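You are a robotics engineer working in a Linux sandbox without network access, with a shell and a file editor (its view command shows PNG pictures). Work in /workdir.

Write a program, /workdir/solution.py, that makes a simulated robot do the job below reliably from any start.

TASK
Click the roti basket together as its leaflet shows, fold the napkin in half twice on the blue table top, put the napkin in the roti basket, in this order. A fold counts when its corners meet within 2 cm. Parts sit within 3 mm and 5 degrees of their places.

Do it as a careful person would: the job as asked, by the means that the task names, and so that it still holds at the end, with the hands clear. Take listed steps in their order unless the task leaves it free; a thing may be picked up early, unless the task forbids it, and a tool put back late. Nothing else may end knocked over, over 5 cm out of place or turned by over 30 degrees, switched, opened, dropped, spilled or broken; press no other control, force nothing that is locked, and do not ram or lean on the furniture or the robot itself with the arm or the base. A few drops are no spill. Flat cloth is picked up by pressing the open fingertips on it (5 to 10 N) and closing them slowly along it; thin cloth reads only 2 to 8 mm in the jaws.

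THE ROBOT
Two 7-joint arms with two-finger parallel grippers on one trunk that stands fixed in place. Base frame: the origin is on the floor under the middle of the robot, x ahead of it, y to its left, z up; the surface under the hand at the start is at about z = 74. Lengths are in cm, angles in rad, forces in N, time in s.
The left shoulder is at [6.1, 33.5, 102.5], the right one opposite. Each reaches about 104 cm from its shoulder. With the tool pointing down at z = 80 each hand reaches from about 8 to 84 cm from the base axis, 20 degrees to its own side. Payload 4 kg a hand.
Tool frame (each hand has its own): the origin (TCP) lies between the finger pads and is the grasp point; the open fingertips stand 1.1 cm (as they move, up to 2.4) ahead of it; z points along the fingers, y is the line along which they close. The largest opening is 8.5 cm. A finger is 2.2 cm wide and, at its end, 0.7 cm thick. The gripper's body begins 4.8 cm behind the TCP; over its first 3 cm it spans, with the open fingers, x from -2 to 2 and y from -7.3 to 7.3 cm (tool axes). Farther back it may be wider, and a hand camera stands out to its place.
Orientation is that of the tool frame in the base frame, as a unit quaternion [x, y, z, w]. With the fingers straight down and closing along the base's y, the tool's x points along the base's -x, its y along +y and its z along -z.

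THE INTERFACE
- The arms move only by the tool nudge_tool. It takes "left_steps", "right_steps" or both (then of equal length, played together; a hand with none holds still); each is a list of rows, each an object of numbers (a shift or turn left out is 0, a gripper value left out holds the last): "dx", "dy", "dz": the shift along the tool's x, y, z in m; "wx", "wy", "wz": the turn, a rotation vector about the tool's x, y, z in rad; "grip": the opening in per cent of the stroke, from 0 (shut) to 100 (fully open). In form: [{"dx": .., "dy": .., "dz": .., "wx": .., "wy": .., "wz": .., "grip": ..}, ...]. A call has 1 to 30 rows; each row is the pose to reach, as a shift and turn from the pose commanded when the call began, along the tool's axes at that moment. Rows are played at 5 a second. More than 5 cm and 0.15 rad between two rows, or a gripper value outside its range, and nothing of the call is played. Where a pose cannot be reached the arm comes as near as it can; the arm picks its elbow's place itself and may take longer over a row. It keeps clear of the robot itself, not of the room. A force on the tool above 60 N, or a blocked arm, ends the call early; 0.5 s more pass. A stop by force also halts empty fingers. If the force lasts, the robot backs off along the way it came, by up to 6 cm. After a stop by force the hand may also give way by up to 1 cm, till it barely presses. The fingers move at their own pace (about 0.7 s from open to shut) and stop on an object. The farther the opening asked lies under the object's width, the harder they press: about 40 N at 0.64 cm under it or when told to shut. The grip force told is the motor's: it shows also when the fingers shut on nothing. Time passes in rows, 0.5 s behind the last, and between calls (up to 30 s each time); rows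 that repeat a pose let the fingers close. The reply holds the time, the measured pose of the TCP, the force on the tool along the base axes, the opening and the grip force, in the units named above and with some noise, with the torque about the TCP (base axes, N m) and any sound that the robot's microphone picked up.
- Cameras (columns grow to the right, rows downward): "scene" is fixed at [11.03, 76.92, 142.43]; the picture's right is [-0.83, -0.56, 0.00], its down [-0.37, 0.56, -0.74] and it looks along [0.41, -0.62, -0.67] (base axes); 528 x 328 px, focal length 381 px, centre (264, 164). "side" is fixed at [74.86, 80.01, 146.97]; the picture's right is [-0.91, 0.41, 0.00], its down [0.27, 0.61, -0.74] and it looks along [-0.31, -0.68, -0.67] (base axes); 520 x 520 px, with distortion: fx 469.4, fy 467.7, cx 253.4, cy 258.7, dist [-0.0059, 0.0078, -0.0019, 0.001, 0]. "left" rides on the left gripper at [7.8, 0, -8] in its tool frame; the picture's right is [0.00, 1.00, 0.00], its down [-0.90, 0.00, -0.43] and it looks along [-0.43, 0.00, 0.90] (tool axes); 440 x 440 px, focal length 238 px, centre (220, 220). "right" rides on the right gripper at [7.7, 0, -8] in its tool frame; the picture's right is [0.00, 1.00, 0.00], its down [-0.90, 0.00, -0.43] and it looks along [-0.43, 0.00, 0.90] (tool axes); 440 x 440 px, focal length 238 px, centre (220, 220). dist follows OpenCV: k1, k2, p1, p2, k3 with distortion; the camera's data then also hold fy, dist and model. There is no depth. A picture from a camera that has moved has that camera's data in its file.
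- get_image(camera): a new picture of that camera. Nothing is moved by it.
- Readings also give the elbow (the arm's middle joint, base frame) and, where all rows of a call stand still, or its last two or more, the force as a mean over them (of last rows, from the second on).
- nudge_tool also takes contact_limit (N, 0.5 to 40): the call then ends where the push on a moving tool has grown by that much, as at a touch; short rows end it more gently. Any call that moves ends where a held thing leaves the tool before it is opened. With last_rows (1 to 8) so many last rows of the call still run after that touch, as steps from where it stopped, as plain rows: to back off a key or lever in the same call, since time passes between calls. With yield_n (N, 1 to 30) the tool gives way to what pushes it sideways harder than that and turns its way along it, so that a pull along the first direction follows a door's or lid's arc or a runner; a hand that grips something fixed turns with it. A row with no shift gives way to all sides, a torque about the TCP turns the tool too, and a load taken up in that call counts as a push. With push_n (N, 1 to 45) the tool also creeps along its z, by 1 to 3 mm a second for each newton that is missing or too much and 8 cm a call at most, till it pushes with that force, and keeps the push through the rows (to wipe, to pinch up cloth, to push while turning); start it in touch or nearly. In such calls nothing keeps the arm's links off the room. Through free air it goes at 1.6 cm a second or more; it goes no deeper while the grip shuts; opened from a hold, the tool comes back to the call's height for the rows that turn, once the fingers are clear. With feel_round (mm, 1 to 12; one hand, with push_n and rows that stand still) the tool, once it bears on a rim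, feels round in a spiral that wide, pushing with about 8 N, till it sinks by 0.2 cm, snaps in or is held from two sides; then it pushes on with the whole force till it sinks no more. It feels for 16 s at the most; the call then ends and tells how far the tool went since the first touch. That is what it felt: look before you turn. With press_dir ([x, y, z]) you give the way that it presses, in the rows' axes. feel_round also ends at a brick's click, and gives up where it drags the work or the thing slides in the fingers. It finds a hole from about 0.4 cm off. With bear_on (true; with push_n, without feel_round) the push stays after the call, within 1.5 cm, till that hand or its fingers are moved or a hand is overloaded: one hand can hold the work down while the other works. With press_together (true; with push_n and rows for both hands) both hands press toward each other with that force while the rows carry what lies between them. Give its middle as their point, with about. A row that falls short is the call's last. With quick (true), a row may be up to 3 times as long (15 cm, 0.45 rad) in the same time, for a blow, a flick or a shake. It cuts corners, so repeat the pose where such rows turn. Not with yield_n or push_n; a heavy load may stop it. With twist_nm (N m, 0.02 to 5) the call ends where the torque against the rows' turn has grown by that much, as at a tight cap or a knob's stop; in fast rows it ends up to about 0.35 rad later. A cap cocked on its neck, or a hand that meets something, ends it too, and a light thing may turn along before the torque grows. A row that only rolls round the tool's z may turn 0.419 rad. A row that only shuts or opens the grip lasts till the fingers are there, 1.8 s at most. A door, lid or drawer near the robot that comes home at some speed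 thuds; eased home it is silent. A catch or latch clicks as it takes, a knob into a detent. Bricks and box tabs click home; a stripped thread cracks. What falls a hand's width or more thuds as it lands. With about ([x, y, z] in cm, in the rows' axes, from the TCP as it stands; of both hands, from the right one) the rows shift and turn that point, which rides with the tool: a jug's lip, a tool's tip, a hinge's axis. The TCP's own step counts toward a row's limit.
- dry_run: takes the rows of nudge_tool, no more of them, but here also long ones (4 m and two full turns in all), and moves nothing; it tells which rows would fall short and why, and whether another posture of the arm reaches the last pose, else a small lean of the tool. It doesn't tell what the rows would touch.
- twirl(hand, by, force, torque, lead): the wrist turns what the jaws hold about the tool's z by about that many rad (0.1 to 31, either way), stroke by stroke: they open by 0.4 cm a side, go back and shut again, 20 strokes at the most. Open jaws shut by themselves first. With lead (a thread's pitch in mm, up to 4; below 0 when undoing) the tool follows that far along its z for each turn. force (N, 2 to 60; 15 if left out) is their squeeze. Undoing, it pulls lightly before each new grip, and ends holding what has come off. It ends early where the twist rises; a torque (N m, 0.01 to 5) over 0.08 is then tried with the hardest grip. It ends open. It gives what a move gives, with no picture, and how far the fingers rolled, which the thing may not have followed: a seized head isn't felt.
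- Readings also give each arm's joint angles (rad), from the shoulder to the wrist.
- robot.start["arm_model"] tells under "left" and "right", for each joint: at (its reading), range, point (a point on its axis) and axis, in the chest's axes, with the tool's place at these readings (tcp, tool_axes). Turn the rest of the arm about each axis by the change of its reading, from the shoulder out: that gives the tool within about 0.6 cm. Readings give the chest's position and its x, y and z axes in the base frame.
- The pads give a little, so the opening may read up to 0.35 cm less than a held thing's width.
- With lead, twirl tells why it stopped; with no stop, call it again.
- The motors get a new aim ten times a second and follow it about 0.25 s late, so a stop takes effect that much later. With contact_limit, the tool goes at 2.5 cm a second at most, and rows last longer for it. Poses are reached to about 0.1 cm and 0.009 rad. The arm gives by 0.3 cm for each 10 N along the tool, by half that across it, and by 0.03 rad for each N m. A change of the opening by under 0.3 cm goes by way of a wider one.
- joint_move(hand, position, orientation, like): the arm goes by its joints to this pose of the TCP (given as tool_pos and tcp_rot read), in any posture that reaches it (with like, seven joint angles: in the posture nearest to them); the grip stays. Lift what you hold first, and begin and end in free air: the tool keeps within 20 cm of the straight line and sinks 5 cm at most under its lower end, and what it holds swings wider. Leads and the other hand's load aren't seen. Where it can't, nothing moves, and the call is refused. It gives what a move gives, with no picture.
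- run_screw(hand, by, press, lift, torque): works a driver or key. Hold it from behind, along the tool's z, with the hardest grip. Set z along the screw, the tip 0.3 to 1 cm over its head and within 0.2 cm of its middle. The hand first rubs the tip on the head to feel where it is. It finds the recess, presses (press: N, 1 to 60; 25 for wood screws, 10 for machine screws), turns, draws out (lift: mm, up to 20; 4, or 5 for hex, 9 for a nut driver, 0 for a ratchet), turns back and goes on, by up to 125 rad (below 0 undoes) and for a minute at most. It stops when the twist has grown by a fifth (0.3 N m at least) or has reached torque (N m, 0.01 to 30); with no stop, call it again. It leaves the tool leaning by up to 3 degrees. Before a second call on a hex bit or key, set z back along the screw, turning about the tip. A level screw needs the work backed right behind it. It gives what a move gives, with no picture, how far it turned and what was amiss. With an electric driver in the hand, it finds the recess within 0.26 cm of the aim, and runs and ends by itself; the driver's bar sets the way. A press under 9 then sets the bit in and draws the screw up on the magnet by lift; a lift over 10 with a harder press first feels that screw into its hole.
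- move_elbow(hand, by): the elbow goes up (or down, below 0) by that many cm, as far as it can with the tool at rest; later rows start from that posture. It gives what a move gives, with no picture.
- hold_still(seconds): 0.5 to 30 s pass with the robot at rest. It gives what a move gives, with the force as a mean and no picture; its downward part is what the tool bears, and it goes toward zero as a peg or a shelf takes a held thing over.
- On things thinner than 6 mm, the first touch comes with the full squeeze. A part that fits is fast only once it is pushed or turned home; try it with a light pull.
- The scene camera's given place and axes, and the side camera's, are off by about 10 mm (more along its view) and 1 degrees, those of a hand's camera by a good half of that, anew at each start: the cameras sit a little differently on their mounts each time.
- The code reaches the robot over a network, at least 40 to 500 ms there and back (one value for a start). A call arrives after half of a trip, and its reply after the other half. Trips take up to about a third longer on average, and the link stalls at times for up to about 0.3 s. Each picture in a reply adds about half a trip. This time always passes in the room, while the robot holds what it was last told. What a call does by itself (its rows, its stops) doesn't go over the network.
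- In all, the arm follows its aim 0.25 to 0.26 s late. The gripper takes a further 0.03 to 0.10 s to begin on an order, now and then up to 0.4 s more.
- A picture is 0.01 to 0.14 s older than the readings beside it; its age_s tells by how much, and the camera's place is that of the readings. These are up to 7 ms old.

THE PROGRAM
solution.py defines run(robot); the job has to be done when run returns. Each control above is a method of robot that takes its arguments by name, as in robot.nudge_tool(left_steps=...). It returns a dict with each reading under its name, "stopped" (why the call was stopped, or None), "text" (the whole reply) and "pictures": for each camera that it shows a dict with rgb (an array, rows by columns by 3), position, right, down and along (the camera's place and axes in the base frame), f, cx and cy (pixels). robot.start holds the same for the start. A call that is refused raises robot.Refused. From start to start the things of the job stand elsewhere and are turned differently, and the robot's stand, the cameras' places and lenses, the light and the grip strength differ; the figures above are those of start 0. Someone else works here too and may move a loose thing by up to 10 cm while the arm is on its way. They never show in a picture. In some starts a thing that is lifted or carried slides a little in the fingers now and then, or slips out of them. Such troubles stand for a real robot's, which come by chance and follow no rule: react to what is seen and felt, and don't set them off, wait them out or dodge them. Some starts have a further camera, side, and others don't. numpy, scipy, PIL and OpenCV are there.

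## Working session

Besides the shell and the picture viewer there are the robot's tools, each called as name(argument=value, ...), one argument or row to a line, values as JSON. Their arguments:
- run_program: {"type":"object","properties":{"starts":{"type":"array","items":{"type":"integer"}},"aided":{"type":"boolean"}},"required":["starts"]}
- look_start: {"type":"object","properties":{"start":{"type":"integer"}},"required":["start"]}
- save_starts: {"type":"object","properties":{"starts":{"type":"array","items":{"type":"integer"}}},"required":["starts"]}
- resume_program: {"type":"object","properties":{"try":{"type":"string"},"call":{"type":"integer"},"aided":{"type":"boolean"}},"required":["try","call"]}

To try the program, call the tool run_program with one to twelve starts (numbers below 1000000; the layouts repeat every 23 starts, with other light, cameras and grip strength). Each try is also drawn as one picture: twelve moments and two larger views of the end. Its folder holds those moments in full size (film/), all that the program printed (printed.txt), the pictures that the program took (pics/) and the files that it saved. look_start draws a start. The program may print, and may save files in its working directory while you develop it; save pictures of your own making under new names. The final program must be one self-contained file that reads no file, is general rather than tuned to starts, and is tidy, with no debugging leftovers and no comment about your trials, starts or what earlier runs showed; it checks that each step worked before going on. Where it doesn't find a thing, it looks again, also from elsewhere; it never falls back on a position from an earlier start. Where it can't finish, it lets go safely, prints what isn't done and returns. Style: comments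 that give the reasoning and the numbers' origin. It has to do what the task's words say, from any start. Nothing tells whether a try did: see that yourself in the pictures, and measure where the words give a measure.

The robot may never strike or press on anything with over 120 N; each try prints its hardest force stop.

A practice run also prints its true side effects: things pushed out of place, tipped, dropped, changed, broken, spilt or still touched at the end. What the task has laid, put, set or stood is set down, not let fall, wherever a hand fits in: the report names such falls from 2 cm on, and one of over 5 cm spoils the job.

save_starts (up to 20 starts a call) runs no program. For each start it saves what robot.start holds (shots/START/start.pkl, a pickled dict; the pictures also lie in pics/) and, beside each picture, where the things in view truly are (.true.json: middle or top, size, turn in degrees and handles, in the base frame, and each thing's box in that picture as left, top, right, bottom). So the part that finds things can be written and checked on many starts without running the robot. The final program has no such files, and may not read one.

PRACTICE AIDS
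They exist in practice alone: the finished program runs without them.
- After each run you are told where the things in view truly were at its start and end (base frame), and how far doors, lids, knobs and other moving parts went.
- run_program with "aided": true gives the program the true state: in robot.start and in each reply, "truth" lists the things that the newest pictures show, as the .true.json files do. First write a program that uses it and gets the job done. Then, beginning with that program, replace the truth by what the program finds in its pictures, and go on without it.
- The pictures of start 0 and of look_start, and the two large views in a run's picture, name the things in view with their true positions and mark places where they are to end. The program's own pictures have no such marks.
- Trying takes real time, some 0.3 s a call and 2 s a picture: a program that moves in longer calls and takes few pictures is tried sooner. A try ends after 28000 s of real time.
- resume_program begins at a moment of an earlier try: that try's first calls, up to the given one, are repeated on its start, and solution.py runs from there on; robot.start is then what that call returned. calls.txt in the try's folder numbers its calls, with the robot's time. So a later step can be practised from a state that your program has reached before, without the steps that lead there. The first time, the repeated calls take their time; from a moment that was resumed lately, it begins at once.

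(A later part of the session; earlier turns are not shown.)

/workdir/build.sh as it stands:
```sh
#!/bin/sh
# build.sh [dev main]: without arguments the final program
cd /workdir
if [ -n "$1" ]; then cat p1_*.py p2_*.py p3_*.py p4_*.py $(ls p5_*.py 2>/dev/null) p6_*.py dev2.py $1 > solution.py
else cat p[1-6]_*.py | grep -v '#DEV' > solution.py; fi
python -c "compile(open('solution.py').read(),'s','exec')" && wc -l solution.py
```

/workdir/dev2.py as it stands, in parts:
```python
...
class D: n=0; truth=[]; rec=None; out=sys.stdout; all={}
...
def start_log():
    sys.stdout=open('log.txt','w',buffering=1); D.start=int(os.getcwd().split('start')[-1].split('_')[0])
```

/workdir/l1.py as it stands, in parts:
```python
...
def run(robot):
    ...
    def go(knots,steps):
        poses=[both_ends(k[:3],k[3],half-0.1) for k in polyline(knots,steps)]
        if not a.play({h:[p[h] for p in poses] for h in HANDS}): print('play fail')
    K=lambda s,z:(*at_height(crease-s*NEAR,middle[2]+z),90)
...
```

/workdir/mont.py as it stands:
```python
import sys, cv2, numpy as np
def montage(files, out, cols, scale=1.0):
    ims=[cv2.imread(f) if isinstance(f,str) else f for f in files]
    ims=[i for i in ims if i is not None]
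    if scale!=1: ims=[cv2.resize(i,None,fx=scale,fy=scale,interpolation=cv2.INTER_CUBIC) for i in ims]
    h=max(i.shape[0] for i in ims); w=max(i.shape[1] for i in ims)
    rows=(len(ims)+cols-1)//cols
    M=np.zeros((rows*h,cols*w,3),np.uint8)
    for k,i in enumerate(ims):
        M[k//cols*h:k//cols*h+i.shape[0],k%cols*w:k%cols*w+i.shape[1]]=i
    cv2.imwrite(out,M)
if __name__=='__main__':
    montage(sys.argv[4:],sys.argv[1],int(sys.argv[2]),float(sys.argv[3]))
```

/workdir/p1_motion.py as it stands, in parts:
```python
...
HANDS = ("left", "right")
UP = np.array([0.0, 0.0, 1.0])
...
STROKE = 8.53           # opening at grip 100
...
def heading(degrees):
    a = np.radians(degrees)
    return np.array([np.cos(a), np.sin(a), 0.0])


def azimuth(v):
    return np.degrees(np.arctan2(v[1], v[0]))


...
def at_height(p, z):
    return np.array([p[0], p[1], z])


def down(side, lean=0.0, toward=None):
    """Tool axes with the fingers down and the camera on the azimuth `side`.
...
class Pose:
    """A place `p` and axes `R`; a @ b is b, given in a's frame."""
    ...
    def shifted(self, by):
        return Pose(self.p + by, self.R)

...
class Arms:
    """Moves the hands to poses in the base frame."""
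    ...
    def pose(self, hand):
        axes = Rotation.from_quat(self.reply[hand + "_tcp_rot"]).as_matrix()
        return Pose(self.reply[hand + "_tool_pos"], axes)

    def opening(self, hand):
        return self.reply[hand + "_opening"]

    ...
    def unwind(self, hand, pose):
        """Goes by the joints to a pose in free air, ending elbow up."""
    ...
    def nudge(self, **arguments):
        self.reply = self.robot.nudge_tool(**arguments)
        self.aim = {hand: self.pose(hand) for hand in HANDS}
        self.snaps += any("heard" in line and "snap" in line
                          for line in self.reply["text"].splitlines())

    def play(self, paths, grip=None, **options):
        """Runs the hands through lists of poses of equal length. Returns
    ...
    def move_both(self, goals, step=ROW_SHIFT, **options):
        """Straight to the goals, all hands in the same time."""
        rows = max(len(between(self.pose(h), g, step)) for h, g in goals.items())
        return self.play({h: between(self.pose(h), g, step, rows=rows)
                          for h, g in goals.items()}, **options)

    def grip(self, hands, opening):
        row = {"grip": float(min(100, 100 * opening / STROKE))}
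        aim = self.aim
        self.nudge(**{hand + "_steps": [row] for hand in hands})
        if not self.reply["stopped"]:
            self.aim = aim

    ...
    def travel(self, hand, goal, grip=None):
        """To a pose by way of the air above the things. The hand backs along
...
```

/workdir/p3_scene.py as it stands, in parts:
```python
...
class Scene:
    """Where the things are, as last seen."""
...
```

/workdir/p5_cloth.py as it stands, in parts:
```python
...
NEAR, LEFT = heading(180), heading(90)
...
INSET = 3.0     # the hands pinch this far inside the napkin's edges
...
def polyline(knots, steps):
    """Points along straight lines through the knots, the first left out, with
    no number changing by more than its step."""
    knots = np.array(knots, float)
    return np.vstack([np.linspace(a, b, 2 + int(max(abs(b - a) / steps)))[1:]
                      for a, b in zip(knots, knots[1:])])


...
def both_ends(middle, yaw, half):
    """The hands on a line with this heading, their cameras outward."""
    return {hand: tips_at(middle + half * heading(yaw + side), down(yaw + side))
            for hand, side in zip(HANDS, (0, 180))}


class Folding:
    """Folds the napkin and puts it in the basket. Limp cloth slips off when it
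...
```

View /workdir/tmp.png

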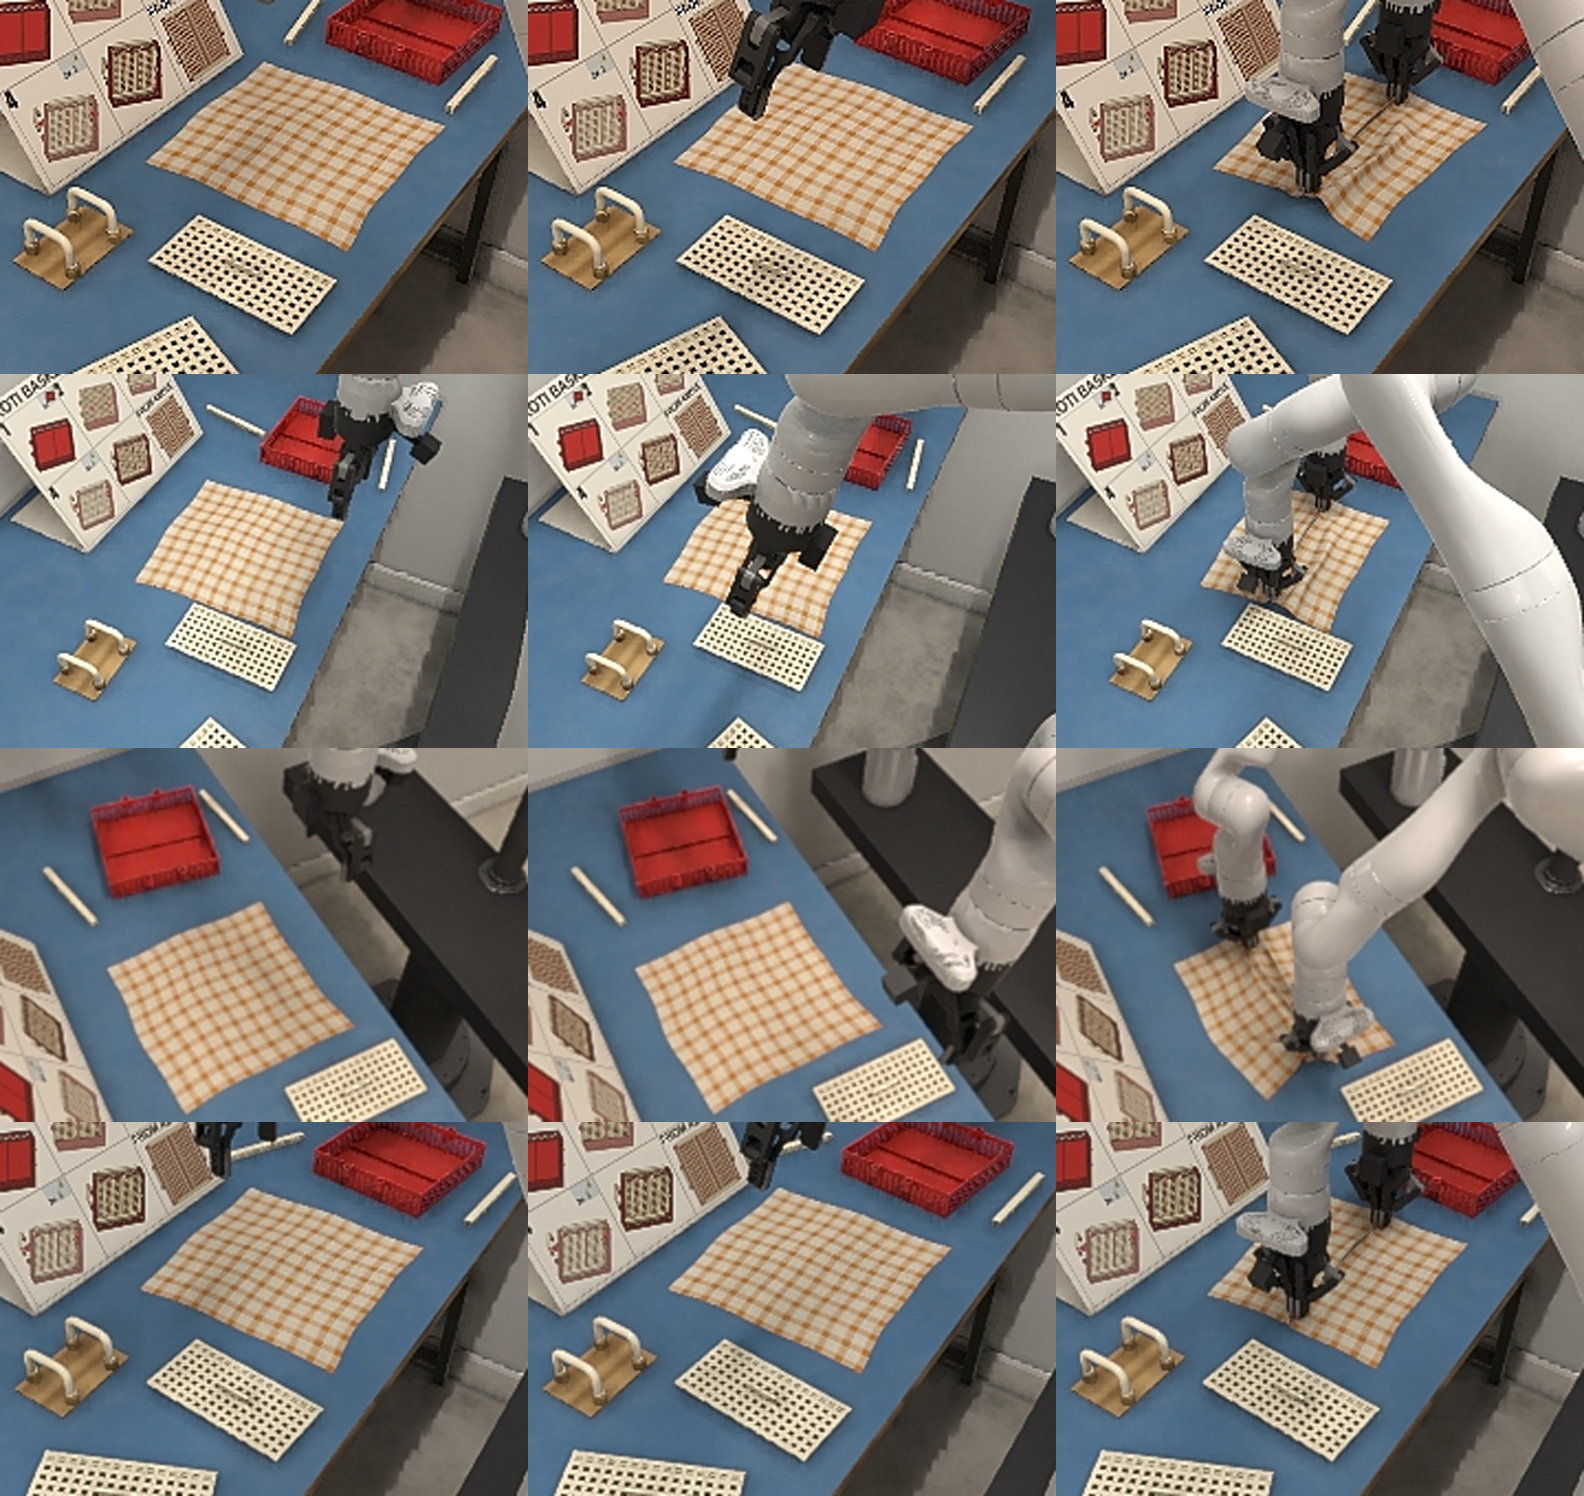

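```bash
cd /workdir
cat > l2.py <<'E'
def corners(s):
    r=s.arms.robot.get_image(camera='scene'); t=[t for t in r['truth'] if t['name']=='napkin'][0]; D.top=t.get('top_z'); return np.array(t['own_corners'])
def lab_pinch(F,c,site,force,W):
    a=F.arms; f=0.5+site/30.3; left,right=c[0]+f*(c[3]-c[0]),c[1]+f*(c[2]-c[1]); left[2]=right[2]=74.1
    middle,yaw=(left+right)/2,azimuth(left-right); half=np.linalg.norm(left-right)/2-INSET; tools=both_ends(middle,yaw,half)
    if a.pose('left').p[2]>88:
        for h in HANDS[::-1]: a.travel(h,both_ends(middle+9*UP,yaw,half)[h],W)
    a.move_both({h:t.shifted(3*UP) for h,t in tools.items()},grip=W); a.move_both({h:t.shifted(0.8*UP) for h,t in tools.items()},1.5,grip=W)
    both=lambda rows,**k:a.nudge(left_steps=rows,right_steps=rows,**k)
    both([{}]*8,push_n=force)
    st=lambda:' '.join(f"{a.opening(h):.2f} {a.reply[h+'_grasp_force']:4.1f} {a.reply[h+'_wrist_force'][2]:4.1f} {a.pose(h).p[2]:.2f} |" for h in HANDS)
    print(f"SITE {site} F{force} W{W} top {D.top}",st())
    for j,w in enumerate(np.linspace(W,0,int(W/0.34))[1:7]):
        t0=a.reply['t']; both([{'grip':100*w/STROKE}],push_n=force); s=st(); dt=a.reply['t']-t0
        c1=corners(F); d=(c1-c)@heading(yaw-90)*[1,1,-1,-1]
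        print(f"  {w:.2f} dt {dt:.1f} {s} L {d[0]:.1f} {d[3]:.1f} R {d[1]:.1f} {d[2]:.1f} top {D.top}")
    return middle,yaw,half,tools
def undo(F,tools,W):
    a=F.arms; rows=[{'grip':100*w/STROKE} for w in np.linspace(2.4,W+0.6,6)]
    a.nudge(left_steps=rows,right_steps=rows,push_n=5); a.move_both({h:t.shifted(3*UP) for h,t in tools.items()},1.5)
def run(robot):
    start_log(); scene=Scene(Arms(robot)); F=Folding(scene); a=scene.arms
    for hand,y in zip(HANDS,(28,-28)): a.unwind(hand,Pose([44,y,105],down(0,15)))
    for j,site in enumerate((0,8.6,-8.6,4.3,-4.3)):
        middle,yaw,half,tools=lab_pinch(F,corners(F),site,(7,10,4.5)[(D.start+j)%3],4.2); undo(F,tools,4.2)
E
sh build.sh l2.py
```

```text
1759 solution.py
```

run_program(
  starts=[0,14,15,4,5,8],
  aided=true,
)

```text
start 0: the program ran to its end; ended at 139 s after 94 calls; force stops 0; side effects: none; picture: runs/040_start0/film.png
truly, at the start (base frame, cm): roti basket middle [57.6, -37.9, 76.2], turned -93.0 degrees; steam grid middle [49.2, 22.5, 74.8], turned 91.0 degrees; steam grid middle [48.7, 42.1, 74.8], turned 159.0 degrees; basket handle middle [68.0, 33.8, 77.2], turned -90.0 degrees; rim trim middle [43.7, -29.8, 74.6], turned -89.0 degrees; basket handle middle [68.0, 26.8, 77.2], turned -90.0 degrees; rim trim middle [74.8, -32.1, 74.6], turned -77.0 degrees; napkin middle [57.6, -2.8, 74.0], its own corners [[41.2, 12.2, 74.1], [42.6, -18.0, 74.1], [73.0, -17.3, 74.2], [71.6, 13.0, 74.1]], 100% lying open; blue table top top [70.0, -6.7, 74.0], turned -90.0 degrees; roti basket top [57.6, -37.9, 75.2], turned -93.0 degrees; roti basket leaflet middle [86.2, 4.4, 87.3], turned -90.0 degrees
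truly, at the end (base frame, cm): roti basket middle [57.6, -37.9, 76.2], turned -93.0 degrees; steam grid middle [49.2, 22.5, 74.8], turned 91.0 degrees; steam grid middle [48.7, 42.1, 74.8], turned 159.0 degrees; basket handle middle [68.0, 33.8, 77.2], turned -90.0 degrees; rim trim middle [43.7, -29.8, 74.6], turned -89.0 degrees; basket handle middle [68.0, 26.8, 77.2], turned -90.0 degrees; rim trim middle [74.8, -32.1, 74.6], turned -77.0 degrees; napkin middle [57.7, -2.9, 74.1], its own corners [[41.9, 11.8, 74.1], [44.0, -18.3, 74.1], [72.3, -17.2, 74.2], [70.7, 13.0, 74.1]], 98% lying open; blue table top top [70.0, -6.7, 74.0], turned -90.0 degrees; roti basket top [57.6, -37.9, 75.2], turned -93.0 degrees; roti basket leaflet middle [86.2, 4.4, 87.3], turned -90.0 degrees

start 14: the program ran to its end; ended at 102 s after 94 calls; force stops 0; side effects: none; picture: runs/040_start14/film.png
truly, at the start (base frame, cm): roti basket middle [54.9, -37.8, 76.2], turned -91.0 degrees; steam grid middle [49.6, 18.0, 74.8], turned -91.0 degrees; steam grid middle [44.6, 41.9, 74.8], turned 164.0 degrees; basket handle middle [68.0, 33.8, 77.2], turned -90.0 degrees; rim trim middle [40.0, -38.3, 74.6], turned 99.0 degrees; basket handle middle [68.0, 26.8, 77.2], turned -90.0 degrees; rim trim middle [76.6, -38.0, 74.6], turned 167.0 degrees; napkin middle [57.6, -2.8, 74.0], its own corners [[41.2, 12.2, 74.1], [42.6, -18.0, 74.1], [73.0, -17.3, 74.2], [71.6, 13.0, 74.1]], 100% lying open; blue table top top [70.0, -6.7, 74.0], turned -90.0 degrees; roti basket top [54.9, -37.8, 75.2], turned -91.0 degrees
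truly, at the end (base frame, cm): roti basket middle [54.9, -37.8, 76.2], turned -91.0 degrees; steam grid middle [49.6, 18.0, 74.8], turned -91.0 degrees; steam grid middle [44.6, 41.9, 74.8], turned 164.0 degrees; basket handle middle [68.0, 33.8, 77.2], turned -90.0 degrees; rim trim middle [40.0, -38.3, 74.6], turned 99.0 degrees; basket handle middle [68.0, 26.8, 77.2], turned -90.0 degrees; rim trim middle [76.6, -38.0, 74.6], turned 167.0 degrees; napkin middle [58.0, -2.8, 74.2], its own corners [[42.5, 12.1, 74.1], [43.9, -17.9, 74.1], [72.5, -17.2, 74.2], [71.0, 13.0, 74.1]], 98% lying open; blue table top top [70.0, -6.7, 74.0], turned -90.0 degrees; roti basket top [54.9, -37.8, 75.2], turned -91.0 degrees; roti basket leaflet middle [91.7, -10.2, 87.3], turned -93.0 degrees

start 15: the program ran to its end; ended at 114 s after 94 calls; force stops 0; side effects: none; picture: runs/040_start15/film.png
truly, at the start (base frame, cm): roti basket middle [49.7, -37.9, 76.2], turned 80.0 degrees; steam grid middle [42.2, 23.5, 74.8], turned -92.0 degrees; steam grid middle [53.6, 42.8, 74.8], turned 76.0 degrees; basket handle middle [63.0, 33.8, 77.2], turned -90.0 degrees; rim trim middle [34.3, -39.1, 74.6], turned -83.0 degrees; basket handle middle [63.0, 26.8, 77.2], turned -90.0 degrees; rim trim middle [68.8, -33.6, 74.6], turned 103.0 degrees; napkin middle [52.8, -1.0, 74.0], its own corners [[36.4, 14.0, 74.1], [37.8, -16.2, 74.1], [68.2, -15.4, 74.2], [66.8, 14.8, 74.1]], 100% lying open; blue table top top [65.0, -6.7, 74.0], turned -90.0 degrees; roti basket top [49.7, -37.9, 75.2], turned 80.0 degrees
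truly, at the end (base frame, cm): roti basket middle [49.7, -37.9, 76.2], turned 80.0 degrees; steam grid middle [42.2, 23.5, 74.8], turned -92.0 degrees; steam grid middle [53.6, 42.8, 74.8], turned 76.0 degrees; basket handle middle [63.0, 33.8, 77.2], turned -90.0 degrees; rim trim middle [34.3, -39.1, 74.6], turned -83.0 degrees; basket handle middle [63.0, 26.8, 77.2], turned -90.0 degrees; rim trim middle [68.8, -33.6, 74.6], turned 103.0 degrees; napkin middle [52.9, -0.9, 74.1], its own corners [[37.5, 14.1, 74.1], [38.8, -15.9, 74.1], [67.3, -15.5, 74.2], [66.1, 14.7, 74.1]], 97% lying open; blue table top top [65.0, -6.7, 74.0], turned -90.0 degrees; roti basket top [49.7, -37.9, 75.2], turned 80.0 degrees; roti basket leaflet middle [87.1, -5.1, 87.3], turned -89.0 degrees

start 4: the program ran to its end; ended at 105 s after 94 calls; force stops 0; side effects: none; picture: runs/040_start4/film.png
truly, at the start (base frame, cm): roti basket middle [50.1, -39.2, 76.2], turned -90.0 degrees; steam grid middle [46.2, 17.3, 74.8], turned -70.0 degrees; steam grid middle [45.3, 33.1, 74.8], turned 93.0 degrees; basket handle middle [63.0, 28.7, 77.2], turned -90.0 degrees; rim trim middle [36.3, -37.0, 74.6], turned 87.0 degrees; basket handle middle [63.0, 21.8, 77.2], turned -90.0 degrees; rim trim middle [66.6, -32.6, 74.6], turned -75.0 degrees; napkin middle [52.6, -7.8, 74.0], its own corners [[36.3, 7.2, 74.1], [37.6, -23.1, 74.1], [68.0, -22.3, 74.2], [66.6, 7.9, 74.1]], 100% lying open; blue table top top [65.0, -11.7, 74.0], turned -90.0 degrees; roti basket top [50.1, -39.2, 75.2], turned -90.0 degrees; roti basket leaflet middle [86.1, -7.0, 87.3], turned -94.0 degrees
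truly, at the end (base frame, cm): roti basket middle [50.1, -39.2, 76.2], turned -90.0 degrees; steam grid middle [46.2, 17.3, 74.8], turned -70.0 degrees; steam grid middle [45.3, 33.1, 74.8], turned 93.0 degrees; basket handle middle [63.0, 28.7, 77.2], turned -90.0 degrees; rim trim middle [36.3, -37.0, 74.6], turned 87.0 degrees; basket handle middle [63.0, 21.8, 77.2], turned -90.0 degrees; rim trim middle [66.6, -32.6, 74.6], turned -75.0 degrees; napkin middle [53.0, -7.8, 74.2], its own corners [[37.4, 7.0, 74.1], [39.1, -23.0, 74.1], [67.5, -22.2, 74.2], [66.1, 7.9, 74.1]], 97% lying open; blue table top top [65.0, -11.7, 74.0], turned -90.0 degrees; roti basket leaflet middle [86.1, -7.0, 87.3], turned -94.0 degrees

start 5: the program ran to its end; ended at 114 s after 94 calls; force stops 0; side effects: none; picture: runs/040_start5/film.png
truly, at the start (base frame, cm): roti basket middle [50.5, -26.1, 76.2], turned -97.0 degrees; steam grid middle [44.1, 32.6, 74.8], turned -93.0 degrees; steam grid middle [46.0, 51.4, 74.8], turned 115.0 degrees; basket handle middle [63.0, 43.8, 77.2], turned -90.0 degrees; rim trim middle [33.7, -25.5, 74.6], turned -94.0 degrees; basket handle middle [63.0, 36.8, 77.2], turned -90.0 degrees; rim trim middle [73.1, -18.4, 74.6], turned 63.0 degrees; napkin middle [52.6, 7.2, 74.0], its own corners [[36.2, 22.2, 74.1], [37.6, -8.0, 74.1], [68.0, -7.3, 74.2], [66.6, 23.0, 74.1]], 100% lying open; blue table top top [65.0, 3.3, 74.0], turned -90.0 degrees; roti basket top [50.5, -26.1, 75.2], turned -97.0 degrees; roti basket leaflet middle [83.1, 13.9, 87.3], turned -92.0 degrees
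truly, at the end (base frame, cm): roti basket middle [50.5, -26.1, 76.2], turned -97.0 degrees; steam grid middle [44.1, 32.6, 74.8], turned -93.0 degrees; steam grid middle [46.0, 51.4, 74.8], turned 115.0 degrees; basket handle middle [63.0, 43.8, 77.2], turned -90.0 degrees; rim trim middle [33.7, -25.5, 74.6], turned -94.0 degrees; basket handle middle [63.0, 36.8, 77.2], turned -90.0 degrees; rim trim middle [73.1, -18.4, 74.6], turned 63.0 degrees; napkin middle [52.9, 7.3, 74.2], its own corners [[37.3, 22.2, 74.1], [39.5, -8.0, 74.1], [67.3, -7.1, 74.2], [66.0, 22.9, 74.1]], 96% lying open; blue table top top [65.0, 3.3, 74.0], turned -90.0 degrees; roti basket top [50.5, -26.1, 75.2], turned -97.0 degrees; roti basket leaflet middle [83.1, 13.9, 87.3], turned -92.0 degrees

start 8: the program ran to its end; ended at 108 s after 94 calls; force stops 0; side effects: none; picture: runs/040_start8/film.png
truly, at the start (base frame, cm): roti basket middle [55.3, -37.9, 76.2], turned -90.0 degrees; steam grid middle [51.8, 19.1, 74.8], turned -90.0 degrees; steam grid middle [46.5, 36.4, 74.8], turned -9.0 degrees; basket handle middle [68.0, 33.7, 77.2], turned -90.0 degrees; rim trim middle [39.8, -34.9, 74.6], turned 95.0 degrees; basket handle middle [68.0, 26.8, 77.2], turned -90.0 degrees; rim trim middle [81.1, -35.7, 74.6], turned 75.0 degrees; napkin middle [56.2, -6.4, 74.0], its own corners [[39.5, 8.2, 74.1], [41.7, -22.0, 74.1], [72.0, -20.4, 74.2], [69.8, 9.8, 74.1]], 100% lying open; blue table top top [70.0, -6.7, 74.0], turned -90.0 degrees; roti basket top [55.3, -37.9, 75.2], turned -90.0 degrees; roti basket leaflet middle [87.4, -4.2, 87.3], turned -87.0 degrees
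truly, at the end (base frame, cm): roti basket middle [55.3, -37.9, 76.2], turned -90.0 degrees; steam grid middle [51.8, 19.1, 74.8], turned -90.0 degrees; steam grid middle [46.5, 36.4, 74.8], turned -9.0 degrees; basket handle middle [68.0, 33.7, 77.2], turned -90.0 degrees; rim trim middle [39.8, -34.9, 74.6], turned 95.0 degrees; basket handle middle [68.0, 26.8, 77.2], turned -90.0 degrees; rim trim middle [81.1, -35.7, 74.6], turned 75.0 degrees; napkin middle [56.7, -6.5, 74.2], its own corners [[40.8, 8.0, 74.1], [43.8, -22.0, 74.1], [71.2, -20.7, 74.2], [69.7, 9.3, 74.1]], 96% lying open; blue table top top [70.0, -6.7, 74.0], turned -90.0 degrees; roti basket leaflet middle [87.4, -4.2, 87.3], turned -87.0 degrees
```

```bash
cd /workdir; for s in 0 14 15; do echo "## $s"; head -14 runs/040_start$s/log.txt; done; for s in 4 5 8; do echo "## $s"; head -5 runs/040_start$s/log.txt; done
```

```text
## 0
SITE 0 F7 W4.2 top 74.2 4.20  0.4  8.9 76.33 | 4.16  0.7  6.9 76.33 |
  3.82 dt 1.3 3.73  1.7  7.6 76.40 | 3.72  1.7  7.8 76.38 | L 0.3 0.1 R 0.3 0.2 top 74.2
  3.44 dt 1.9 3.39  1.5  7.4 76.44 | 3.36  1.3  8.7 76.43 | L 0.7 0.2 R 0.5 0.4 top 75.0
  3.05 dt 1.9 3.00  1.0  7.1 76.46 | 3.00  0.8  6.6 76.46 | L 0.8 0.4 R 0.7 0.6 top 75.2
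  2.67 dt 1.9 2.52  1.0  6.9 76.51 | 2.53  0.9  7.6 76.50 | L 0.9 0.7 R 0.9 0.8 top 75.4
  2.29 dt 1.9 2.24  0.7  7.3 76.54 | 2.26  1.1  8.1 76.52 | L 1.2 0.8 R 1.0 1.0 top 75.5
  1.91 dt 2.0 1.73  0.9  6.6 76.54 | 1.76  0.3  6.8 76.54 | L 1.3 1.1 R 1.2 1.3 top 75.5
SITE 8.6 F10 W4.2 top 74.3 4.19  1.6  9.4 76.34 | 4.21  0.7  9.2 76.31 |
  3.82 dt 1.8 3.64  1.4 10.0 76.42 | 3.74  2.6 12.5 76.36 | L 0.5 0.2 R 0.0 0.2 top 74.8
  3.44 dt 1.9 3.40  2.1 11.0 76.42 | 3.38  1.8 10.6 76.40 | L 0.5 0.4 R 0.2 0.3 top 75.0
  3.05 dt 1.9 2.93  2.0 11.2 76.46 | 2.97  2.0  9.8 76.46 | L 0.5 0.6 R 0.4 0.5 top 75.2
  2.67 dt 2.0 2.59  1.5 10.0 76.51 | 2.58  2.1 11.2 76.49 | L 0.7 0.8 R 0.6 0.7 top 75.3
  2.29 dt 1.9 2.20  1.3 11.0 76.52 | 2.21  1.6 12.2 76.51 | L 0.9 0.9 R 0.7 0.9 top 75.4
  1.91 dt 1.9 1.76  1.4  9.5 76.54 | 1.78  0.8 11.1 76.51 | L 1.1 1.2 R 1.1 1.1 top 75.5
## 14
SITE 0 F4.5 W4.2 top 74.2 4.18  0.4  4.8 76.32 | 4.16  0.7  5.2 76.33 |
  3.82 dt 0.9 3.73  0.5  4.1 76.41 | 3.67  0.9  5.7 76.38 | L 0.4 0.1 R 0.4 0.2 top 74.2
  3.44 dt 1.1 3.35  1.0  5.2 76.45 | 3.41  0.1  4.0 76.42 | L 0.6 0.4 R 0.5 0.4 top 74.9
  3.05 dt 1.1 2.96  0.4  4.3 76.45 | 2.93  0.3  6.2 76.46 | L 0.8 0.7 R 0.7 0.6 top 75.3
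  2.67 dt 1.0 2.58  0.3  6.1 76.48 | 2.57  0.5  5.7 76.48 | L 1.0 0.8 R 0.9 0.7 top 75.5
  2.29 dt 1.1 2.21  1.0  3.8 76.50 | 2.23  0.3  3.1 76.50 | L 1.3 1.1 R 1.0 0.9 top 75.5
  1.91 dt 1.5 1.84  0.3  5.0 76.54 | 1.95  0.3  4.3 76.51 | L 1.6 1.3 R 1.2 1.2 top 75.5
SITE 8.6 F7 W4.2 top 74.5 4.23  1.0  9.0 76.35 | 4.22  1.0  7.1 76.34 |
  3.82 dt 1.2 3.59  1.3  7.4 76.42 | 3.57  1.3  6.9 76.40 | L 0.2 0.2 R 0.1 0.3 top 74.8
  3.44 dt 1.1 3.31  0.7  6.7 76.45 | 3.36  1.9  7.1 76.43 | L 0.4 0.3 R 0.3 0.5 top 75.1
  3.05 dt 1.0 2.96  1.2  7.5 76.49 | 3.01  1.7  7.6 76.44 | L 0.6 0.5 R 0.4 0.7 top 75.2
  2.67 dt 1.1 2.59  1.7  7.5 76.49 | 2.61  1.0  8.0 76.47 | L 0.7 0.7 R 0.6 0.8 top 75.4
  2.29 dt 1.1 2.18  1.2  7.6 76.51 | 2.24  0.6  7.7 76.49 | L 0.9 0.9 R 0.9 1.0 top 75.5
  1.91 dt 5.6 1.85  0.9  7.8 76.53 | 1.72  0.0  6.0 76.53 | L 1.1 1.2 R 1.2 1.2 top 75.6
## 15
SITE 0 F7 W4.2 top 74.2 4.18  1.2  7.8 76.32 | 4.27  0.9  7.7 76.33 |
  3.82 dt 1.1 3.69  1.4  7.4 76.40 | 3.62  2.0  8.9 76.40 | L 0.4 0.2 R 0.5 0.3 top 74.3
  3.44 dt 1.4 3.42  1.0  7.9 76.43 | 3.35  1.8  7.6 76.42 | L 0.6 0.3 R 0.6 0.4 top 74.9
  3.05 dt 1.5 2.96  1.5  7.1 76.46 | 2.93  1.5  7.6 76.49 | L 0.8 0.7 R 0.9 0.6 top 75.2
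  2.67 dt 1.4 2.50  1.4  6.1 76.49 | 2.61  1.4  8.7 76.48 | L 1.0 0.9 R 0.9 0.8 top 75.5
  2.29 dt 1.3 2.23  1.6  7.4 76.50 | 2.21  1.3  7.4 76.51 | L 1.2 1.1 R 1.1 1.0 top 75.5
  1.91 dt 1.5 1.81  1.6  7.3 76.54 | 1.84  0.9  5.8 76.53 | L 1.7 1.2 R 1.3 1.2 top 75.5
SITE 8.6 F10 W4.2 top 74.4 4.29  1.0  9.6 76.33 | 4.19  1.1 10.2 76.34 |
  3.82 dt 1.2 3.63  2.4 10.5 76.42 | 3.69  2.7 11.3 76.39 | L 0.1 0.2 R 0.0 0.2 top 74.4
  3.44 dt 1.4 3.45  1.9  9.3 76.45 | 3.35  2.3 10.7 76.43 | L 0.2 0.3 R 0.1 0.4 top 75.0
  3.05 dt 1.4 2.88  2.0 10.1 76.47 | 3.03  1.8  9.5 76.47 | L 0.5 0.6 R 0.3 0.6 top 75.2
  2.67 dt 1.4 2.64  1.7  9.8 76.50 | 2.60  1.6 10.2 76.50 | L 0.6 0.8 R 0.5 0.8 top 75.4
  2.29 dt 1.4 2.19  2.3  9.5 76.52 | 2.24  1.4  9.3 76.52 | L 0.9 1.0 R 0.7 1.0 top 75.6
  1.91 dt 1.4 1.75  1.6  9.7 76.54 | 1.74  0.9  8.4 76.53 | L 1.1 1.0 R 0.9 1.2 top 75.5
## 4
SITE 0 F10 W4.2 top 74.2 4.25  1.1  9.7 76.33 | 4.16  1.6 10.4 76.34 |
  3.82 dt 1.7 3.66  2.0 10.7 76.39 | 3.84  0.4  7.0 76.37 | L 0.3 0.2 R 0.6 0.2 top 74.8
  3.44 dt 1.3 3.38  1.1  9.6 76.45 | 3.28  0.2 11.0 76.43 | L 0.5 0.3 R 0.6 0.4 top 75.1
  3.05 dt 1.2 2.96  1.9 10.7 76.49 | 2.98  2.5  9.8 76.45 | L 0.7 0.5 R 0.7 0.5 top 75.2
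  2.67 dt 1.3 2.56  1.1  9.9 76.50 | 2.55  2.0 10.8 76.49 | L 0.9 0.7 R 0.9 0.8 top 75.4
## 5
SITE 0 F4.5 W4.2 top 74.2 4.23  0.5  6.2 76.33 | 4.23  0.4  5.2 76.34 |
  3.82 dt 1.1 3.61  1.0  6.3 76.39 | 3.59  1.0  4.9 76.41 | L 0.4 0.2 R 0.4 0.3 top 74.2
  3.44 dt 1.9 3.32  0.6  4.7 76.43 | 3.42  0.5  3.8 76.43 | L 0.5 0.5 R 0.6 0.4 top 75.1
  3.05 dt 1.8 2.96  0.8  6.6 76.46 | 2.86  0.9  6.6 76.47 | L 0.7 0.6 R 0.7 0.7 top 75.3
  2.67 dt 1.4 2.48  0.8  4.8 76.52 | 2.55  0.5  3.6 76.49 | L 0.9 0.9 R 0.9 0.8 top 75.4
## 8
SITE 0 F4.5 W4.2 top 74.2 4.16  0.6  4.7 76.32 | 4.21  1.0  5.9 76.31 |
  3.82 dt 1.1 3.75  1.0  5.6 76.40 | 3.71  0.8  5.5 76.42 | L 0.2 0.2 R 0.2 0.3 top 74.2
  3.44 dt 1.2 3.33  1.1  4.9 76.44 | 3.36  2.0  5.2 76.46 | L 0.5 0.4 R 0.4 0.5 top 75.0
  3.05 dt 1.3 2.98  0.7  5.2 76.46 | 2.98  0.6  5.0 76.47 | L 0.7 0.5 R 0.6 0.6 top 75.2
  2.67 dt 1.2 2.57  0.6  4.7 76.49 | 2.55  0.8  5.4 76.49 | L 0.8 0.7 R 0.7 0.9 top 75.4
```

```bash
cd /workdir && for s in 0 14 15 4 5 8; do grep -h "SITE\|  1.91" runs/040_start$s/log.txt | awk '/SITE/{a=$2" "$3} /1.91 dt/{printf "%s: L %s %s R %s %s top %s | ", a,$15,$16,$18,$19,$21}'; echo; done; python - <<'E'
import cv2,glob
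from mont import montage
L=[]
for s in (5,4,0,14):
    for n in ('003_post_l','004_post_r'):
        L.append(cv2.imread(f'runs/039_start{s}/{n}.png')[170:300,120:320])
montage(L,'tmp.png',2,3.2)
E
```

```text
0 F7: L 1.3 1.1 R 1.2 1.3 top 75.5 | 8.6 F10: L 1.1 1.2 R 1.1 1.1 top 75.5 | -8.6 F4.5: L 1.4 0.1 R 1.2 -0.0 top 75.6 | 4.3 F7: L -0.0 1.0 R 0.9 1.3 top 75.5 | -4.3 F10: L 1.3 -0.0 R 1.1 -0.0 top 75.7 | 
0 F4.5: L 1.6 1.3 R 1.2 1.2 top 75.5 | 8.6 F7: L 1.1 1.2 R 1.2 1.2 top 75.6 | -8.6 F10: L 1.5 -0.0 R 1.4 -0.0 top 75.6 | 4.3 F4.5: L -0.1 0.9 R 0.0 1.1 top 75.5 | -4.3 F7: L 1.0 -0.0 R 1.4 -0.0 top 75.5 | 
0 F7: L 1.7 1.2 R 1.3 1.2 top 75.5 | 8.6 F10: L 1.1 1.0 R 0.9 1.2 top 75.5 | -8.6 F4.5: L 1.3 -0.0 R 1.2 -0.0 top 75.6 | 4.3 F7: L 0.2 1.1 R 0.0 1.1 top 75.5 | -4.3 F10: L 1.2 -0.0 R 1.3 -0.0 top 75.5 | 
0 F10: L 1.3 1.1 R 1.2 1.2 top 75.5 | 8.6 F4.5: L 0.9 1.1 R 1.0 1.1 top 75.6 | -8.6 F7: L 1.4 -0.0 R 1.2 -0.0 top 75.5 | 4.3 F10: L 0.0 1.2 R 0.0 1.0 top 75.6 | -4.3 F4.5: L 1.2 -0.0 R 1.1 -0.0 top 75.5 | 
0 F4.5: L 1.3 1.3 R 1.2 1.2 top 75.5 | 8.6 F7: L 1.1 0.8 R 1.2 1.3 top 75.5 | -8.6 F10: L 1.5 -0.1 R 1.3 -0.0 top 75.6 | 4.3 F4.5: L 0.1 1.1 R 0.0 1.2 top 75.5 | -4.3 F7: L 1.3 -0.0 R 1.2 -0.0 top 75.5 | 
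0 F4.5: L 1.2 1.1 R 1.5 1.3 top 75.5 | 8.6 F7: L 1.1 1.0 R 1.0 1.2 top 75.5 | -8.6 F10: L 1.5 0.0 R 1.4 0.1 top 75.6 | 4.3 F4.5: L 0.2 1.1 R -0.1 1.2 top 75.6 | -4.3 F7: L 1.1 -0.0 R 1.2 -0.0 top 75.5 | 
```

View /workdir/tmp.png

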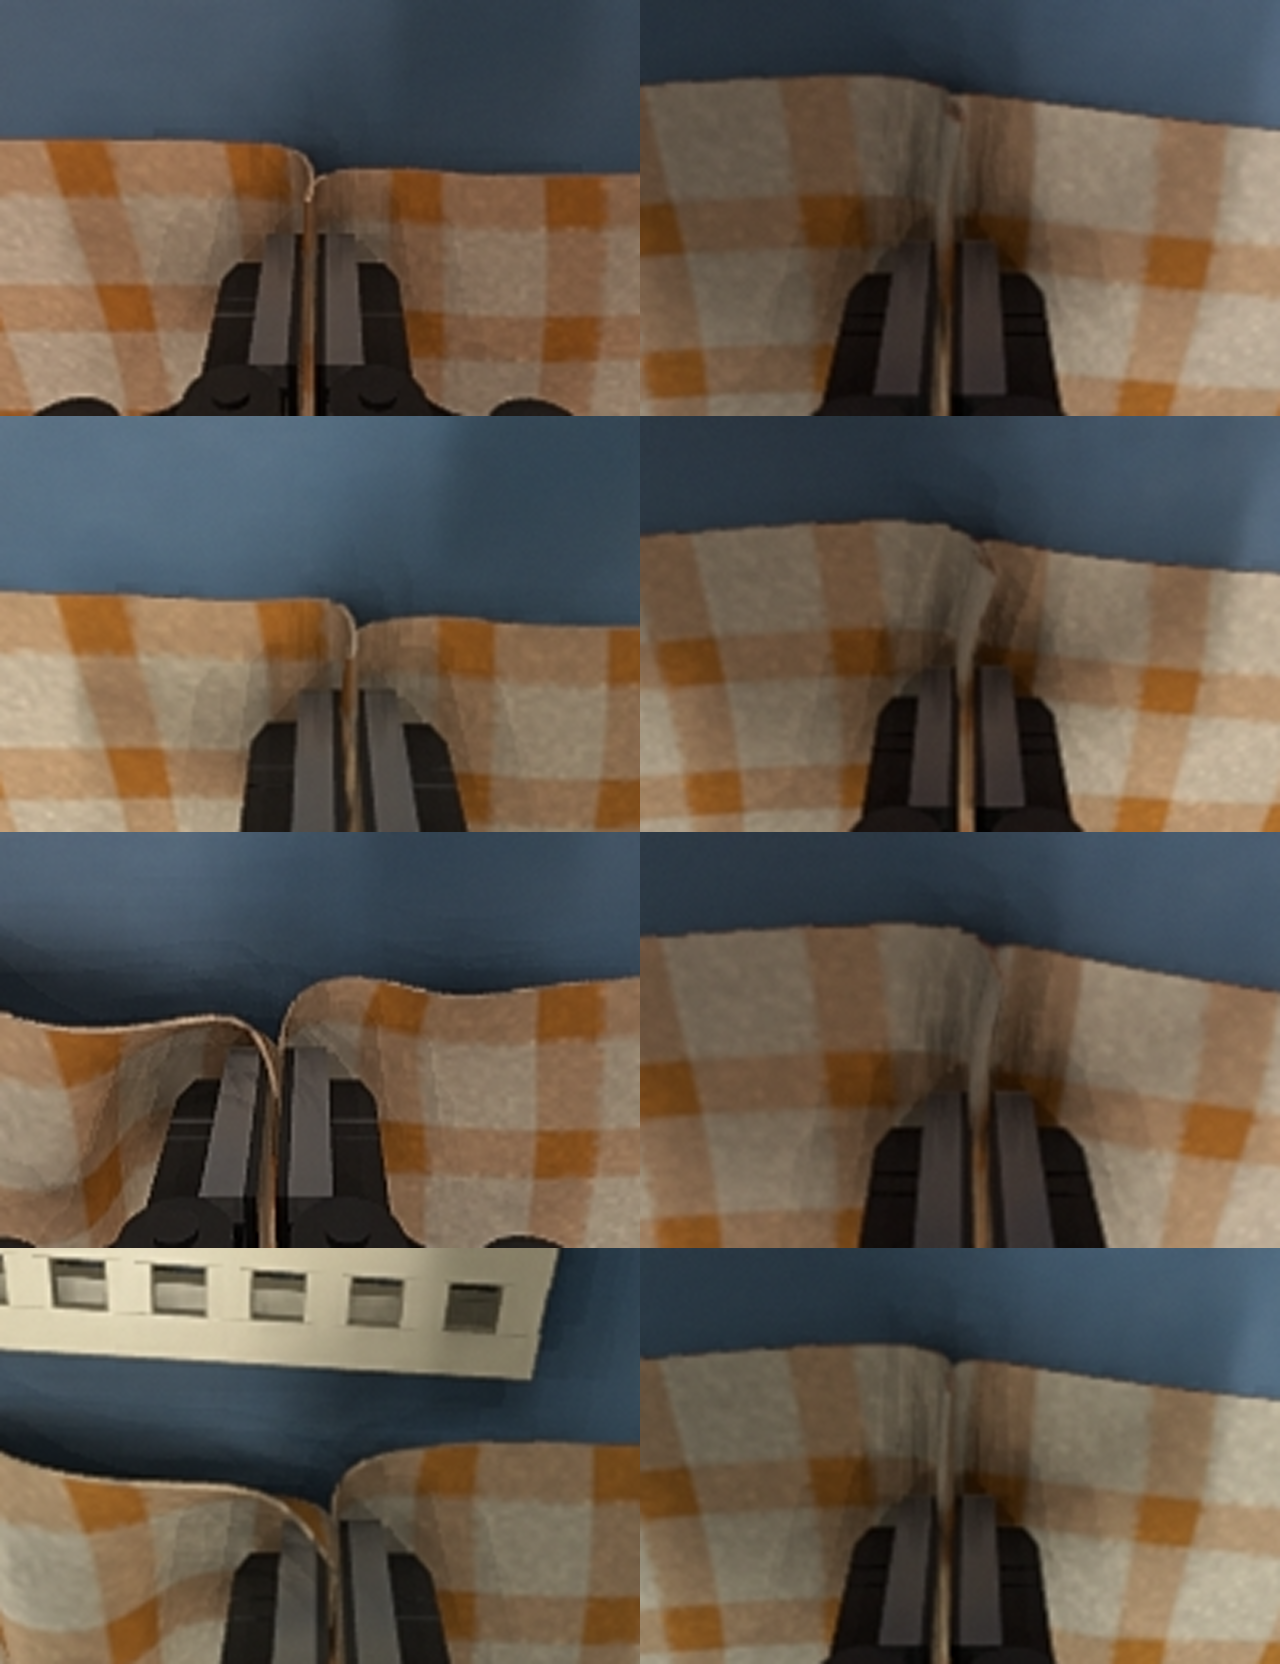

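```bash
cd /workdir
cat > l3.py <<'E'
def corners(s):
    r=s.arms.robot.get_image(camera='scene'); t=[t for t in r['truth'] if t['name']=='napkin'][0]; D.top=t.get('top_z'); return np.array(t['own_corners'])
G=lambda ws:[{'grip':100*w/STROKE} for w in ws]
def lab_pinch(F,c,v,rng):
    a=F.arms; left,right=(c[0]+c[3])/2,(c[1]+c[2])/2; left[2]=right[2]=74.1; W=4.7 if v==3 else 4.2; force=7
    off=rng.normal(0,0.1,2); left[0]+=off[0]; right[0]+=off[1]
    middle,yaw=(left+right)/2,azimuth(left-right); half=np.linalg.norm(left-right)/2-INSET; tools=both_ends(middle,yaw,half)
    if a.pose('left').p[2]>88:
        for h in HANDS[::-1]: a.travel(h,both_ends(middle+9*UP,yaw,half)[h],W)
    a.move_both({h:t.shifted(3*UP) for h,t in tools.items()},grip=W); a.move_both({h:t.shifted(0.8*UP) for h,t in tools.items()},1.5,grip=W)
    both=lambda rows,**k:a.nudge(left_steps=rows,right_steps=rows,**k)
    both([{}]*8,push_n=force)
    ws=np.linspace(W,0,int(W/0.34))
    if v==1: both(G([3.82,3.44,3.05,3.44,3.82,4.2]),push_n=force)
    if v==2:
        both(G(ws[1:6]),push_n=force); both([{'dz':-0.0035}]); both(G(ws[6:]))
    else: both(G(ws[1:]),push_n=force)
    both([{}]*2)
    c1=corners(F); d=(c1-c)@heading(yaw-90)*[1,1,-1,-1]
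    print(f"PIN v{v} L {d[0]:.1f} {d[3]:.1f} R {d[1]:.1f} {d[2]:.1f} op {a.opening('left')} {a.opening('right')} z {a.pose('left').p[2]} top {D.top} len0 {np.linalg.norm(c[0]-c[3]):.1f} {np.linalg.norm(c[1]-c[2]):.1f} off {off}")
    return middle,yaw,half,tools,d.max()>2.6
def undo(F,tools):
    a=F.arms; both=lambda rows,**k:a.nudge(left_steps=rows,right_steps=rows,**k)
    both([{}]*3,push_n=7); both(G(np.linspace(0.6,6.2,10)),push_n=7); a.move_both({h:t.shifted(3*UP) for h,t in tools.items()},1.5)
def run(robot):
    start_log(); scene=Scene(Arms(robot)); F=Folding(scene); a=scene.arms; rng=np.random.default_rng(D.start)
    for hand,y in zip(HANDS,(28,-28)): a.unwind(hand,Pose([44,y,105],down(0,15)))
    v=[0,2,4,5,7,8,11,12,14,15,16,19].index(D.start%23)%4
    for j in range(9):
        middle,yaw,half,tools,bad=lab_pinch(F,corners(F),v,rng)
        if bad: break
        if j<8: undo(F,tools)
    crease=np.array([middle[0]-14,middle[1],74]); crease[1]=max(crease[1],-4)
    def go(knots,steps):
        poses=[both_ends(k[:3],k[3],half-0.1) for k in polyline(knots,steps)]
        if not a.play({h:[p[h] for p in poses] for h in HANDS}): print('play fail')
    K=lambda s,z:(*at_height(crease-s*NEAR,middle[2]+z),90)
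    here=(*middle,yaw); hang=np.array(K(21,17)); risen=np.r_[(here+0.77*(hang-here))[:2],hang[2],90]
    go([here,risen,hang],(1.2,1.2,1.2,3)); c=corners(F); print('HANG',c[:,2],c[:,0]-hang[0],D.top)
    go([hang,K(0,0.6)],0.85); c=corners(F); print('LAY',(c[0]-c[3])[:2],(c[1]-c[2])[:2],c[:,0]-crease[0])
    a.grip(HANDS,2.1); a.move_both({h:a.pose(h).shifted(10*UP+3*NEAR) for h in HANDS})
E
sh build.sh l3.py
```

```text
1775 solution.py
```

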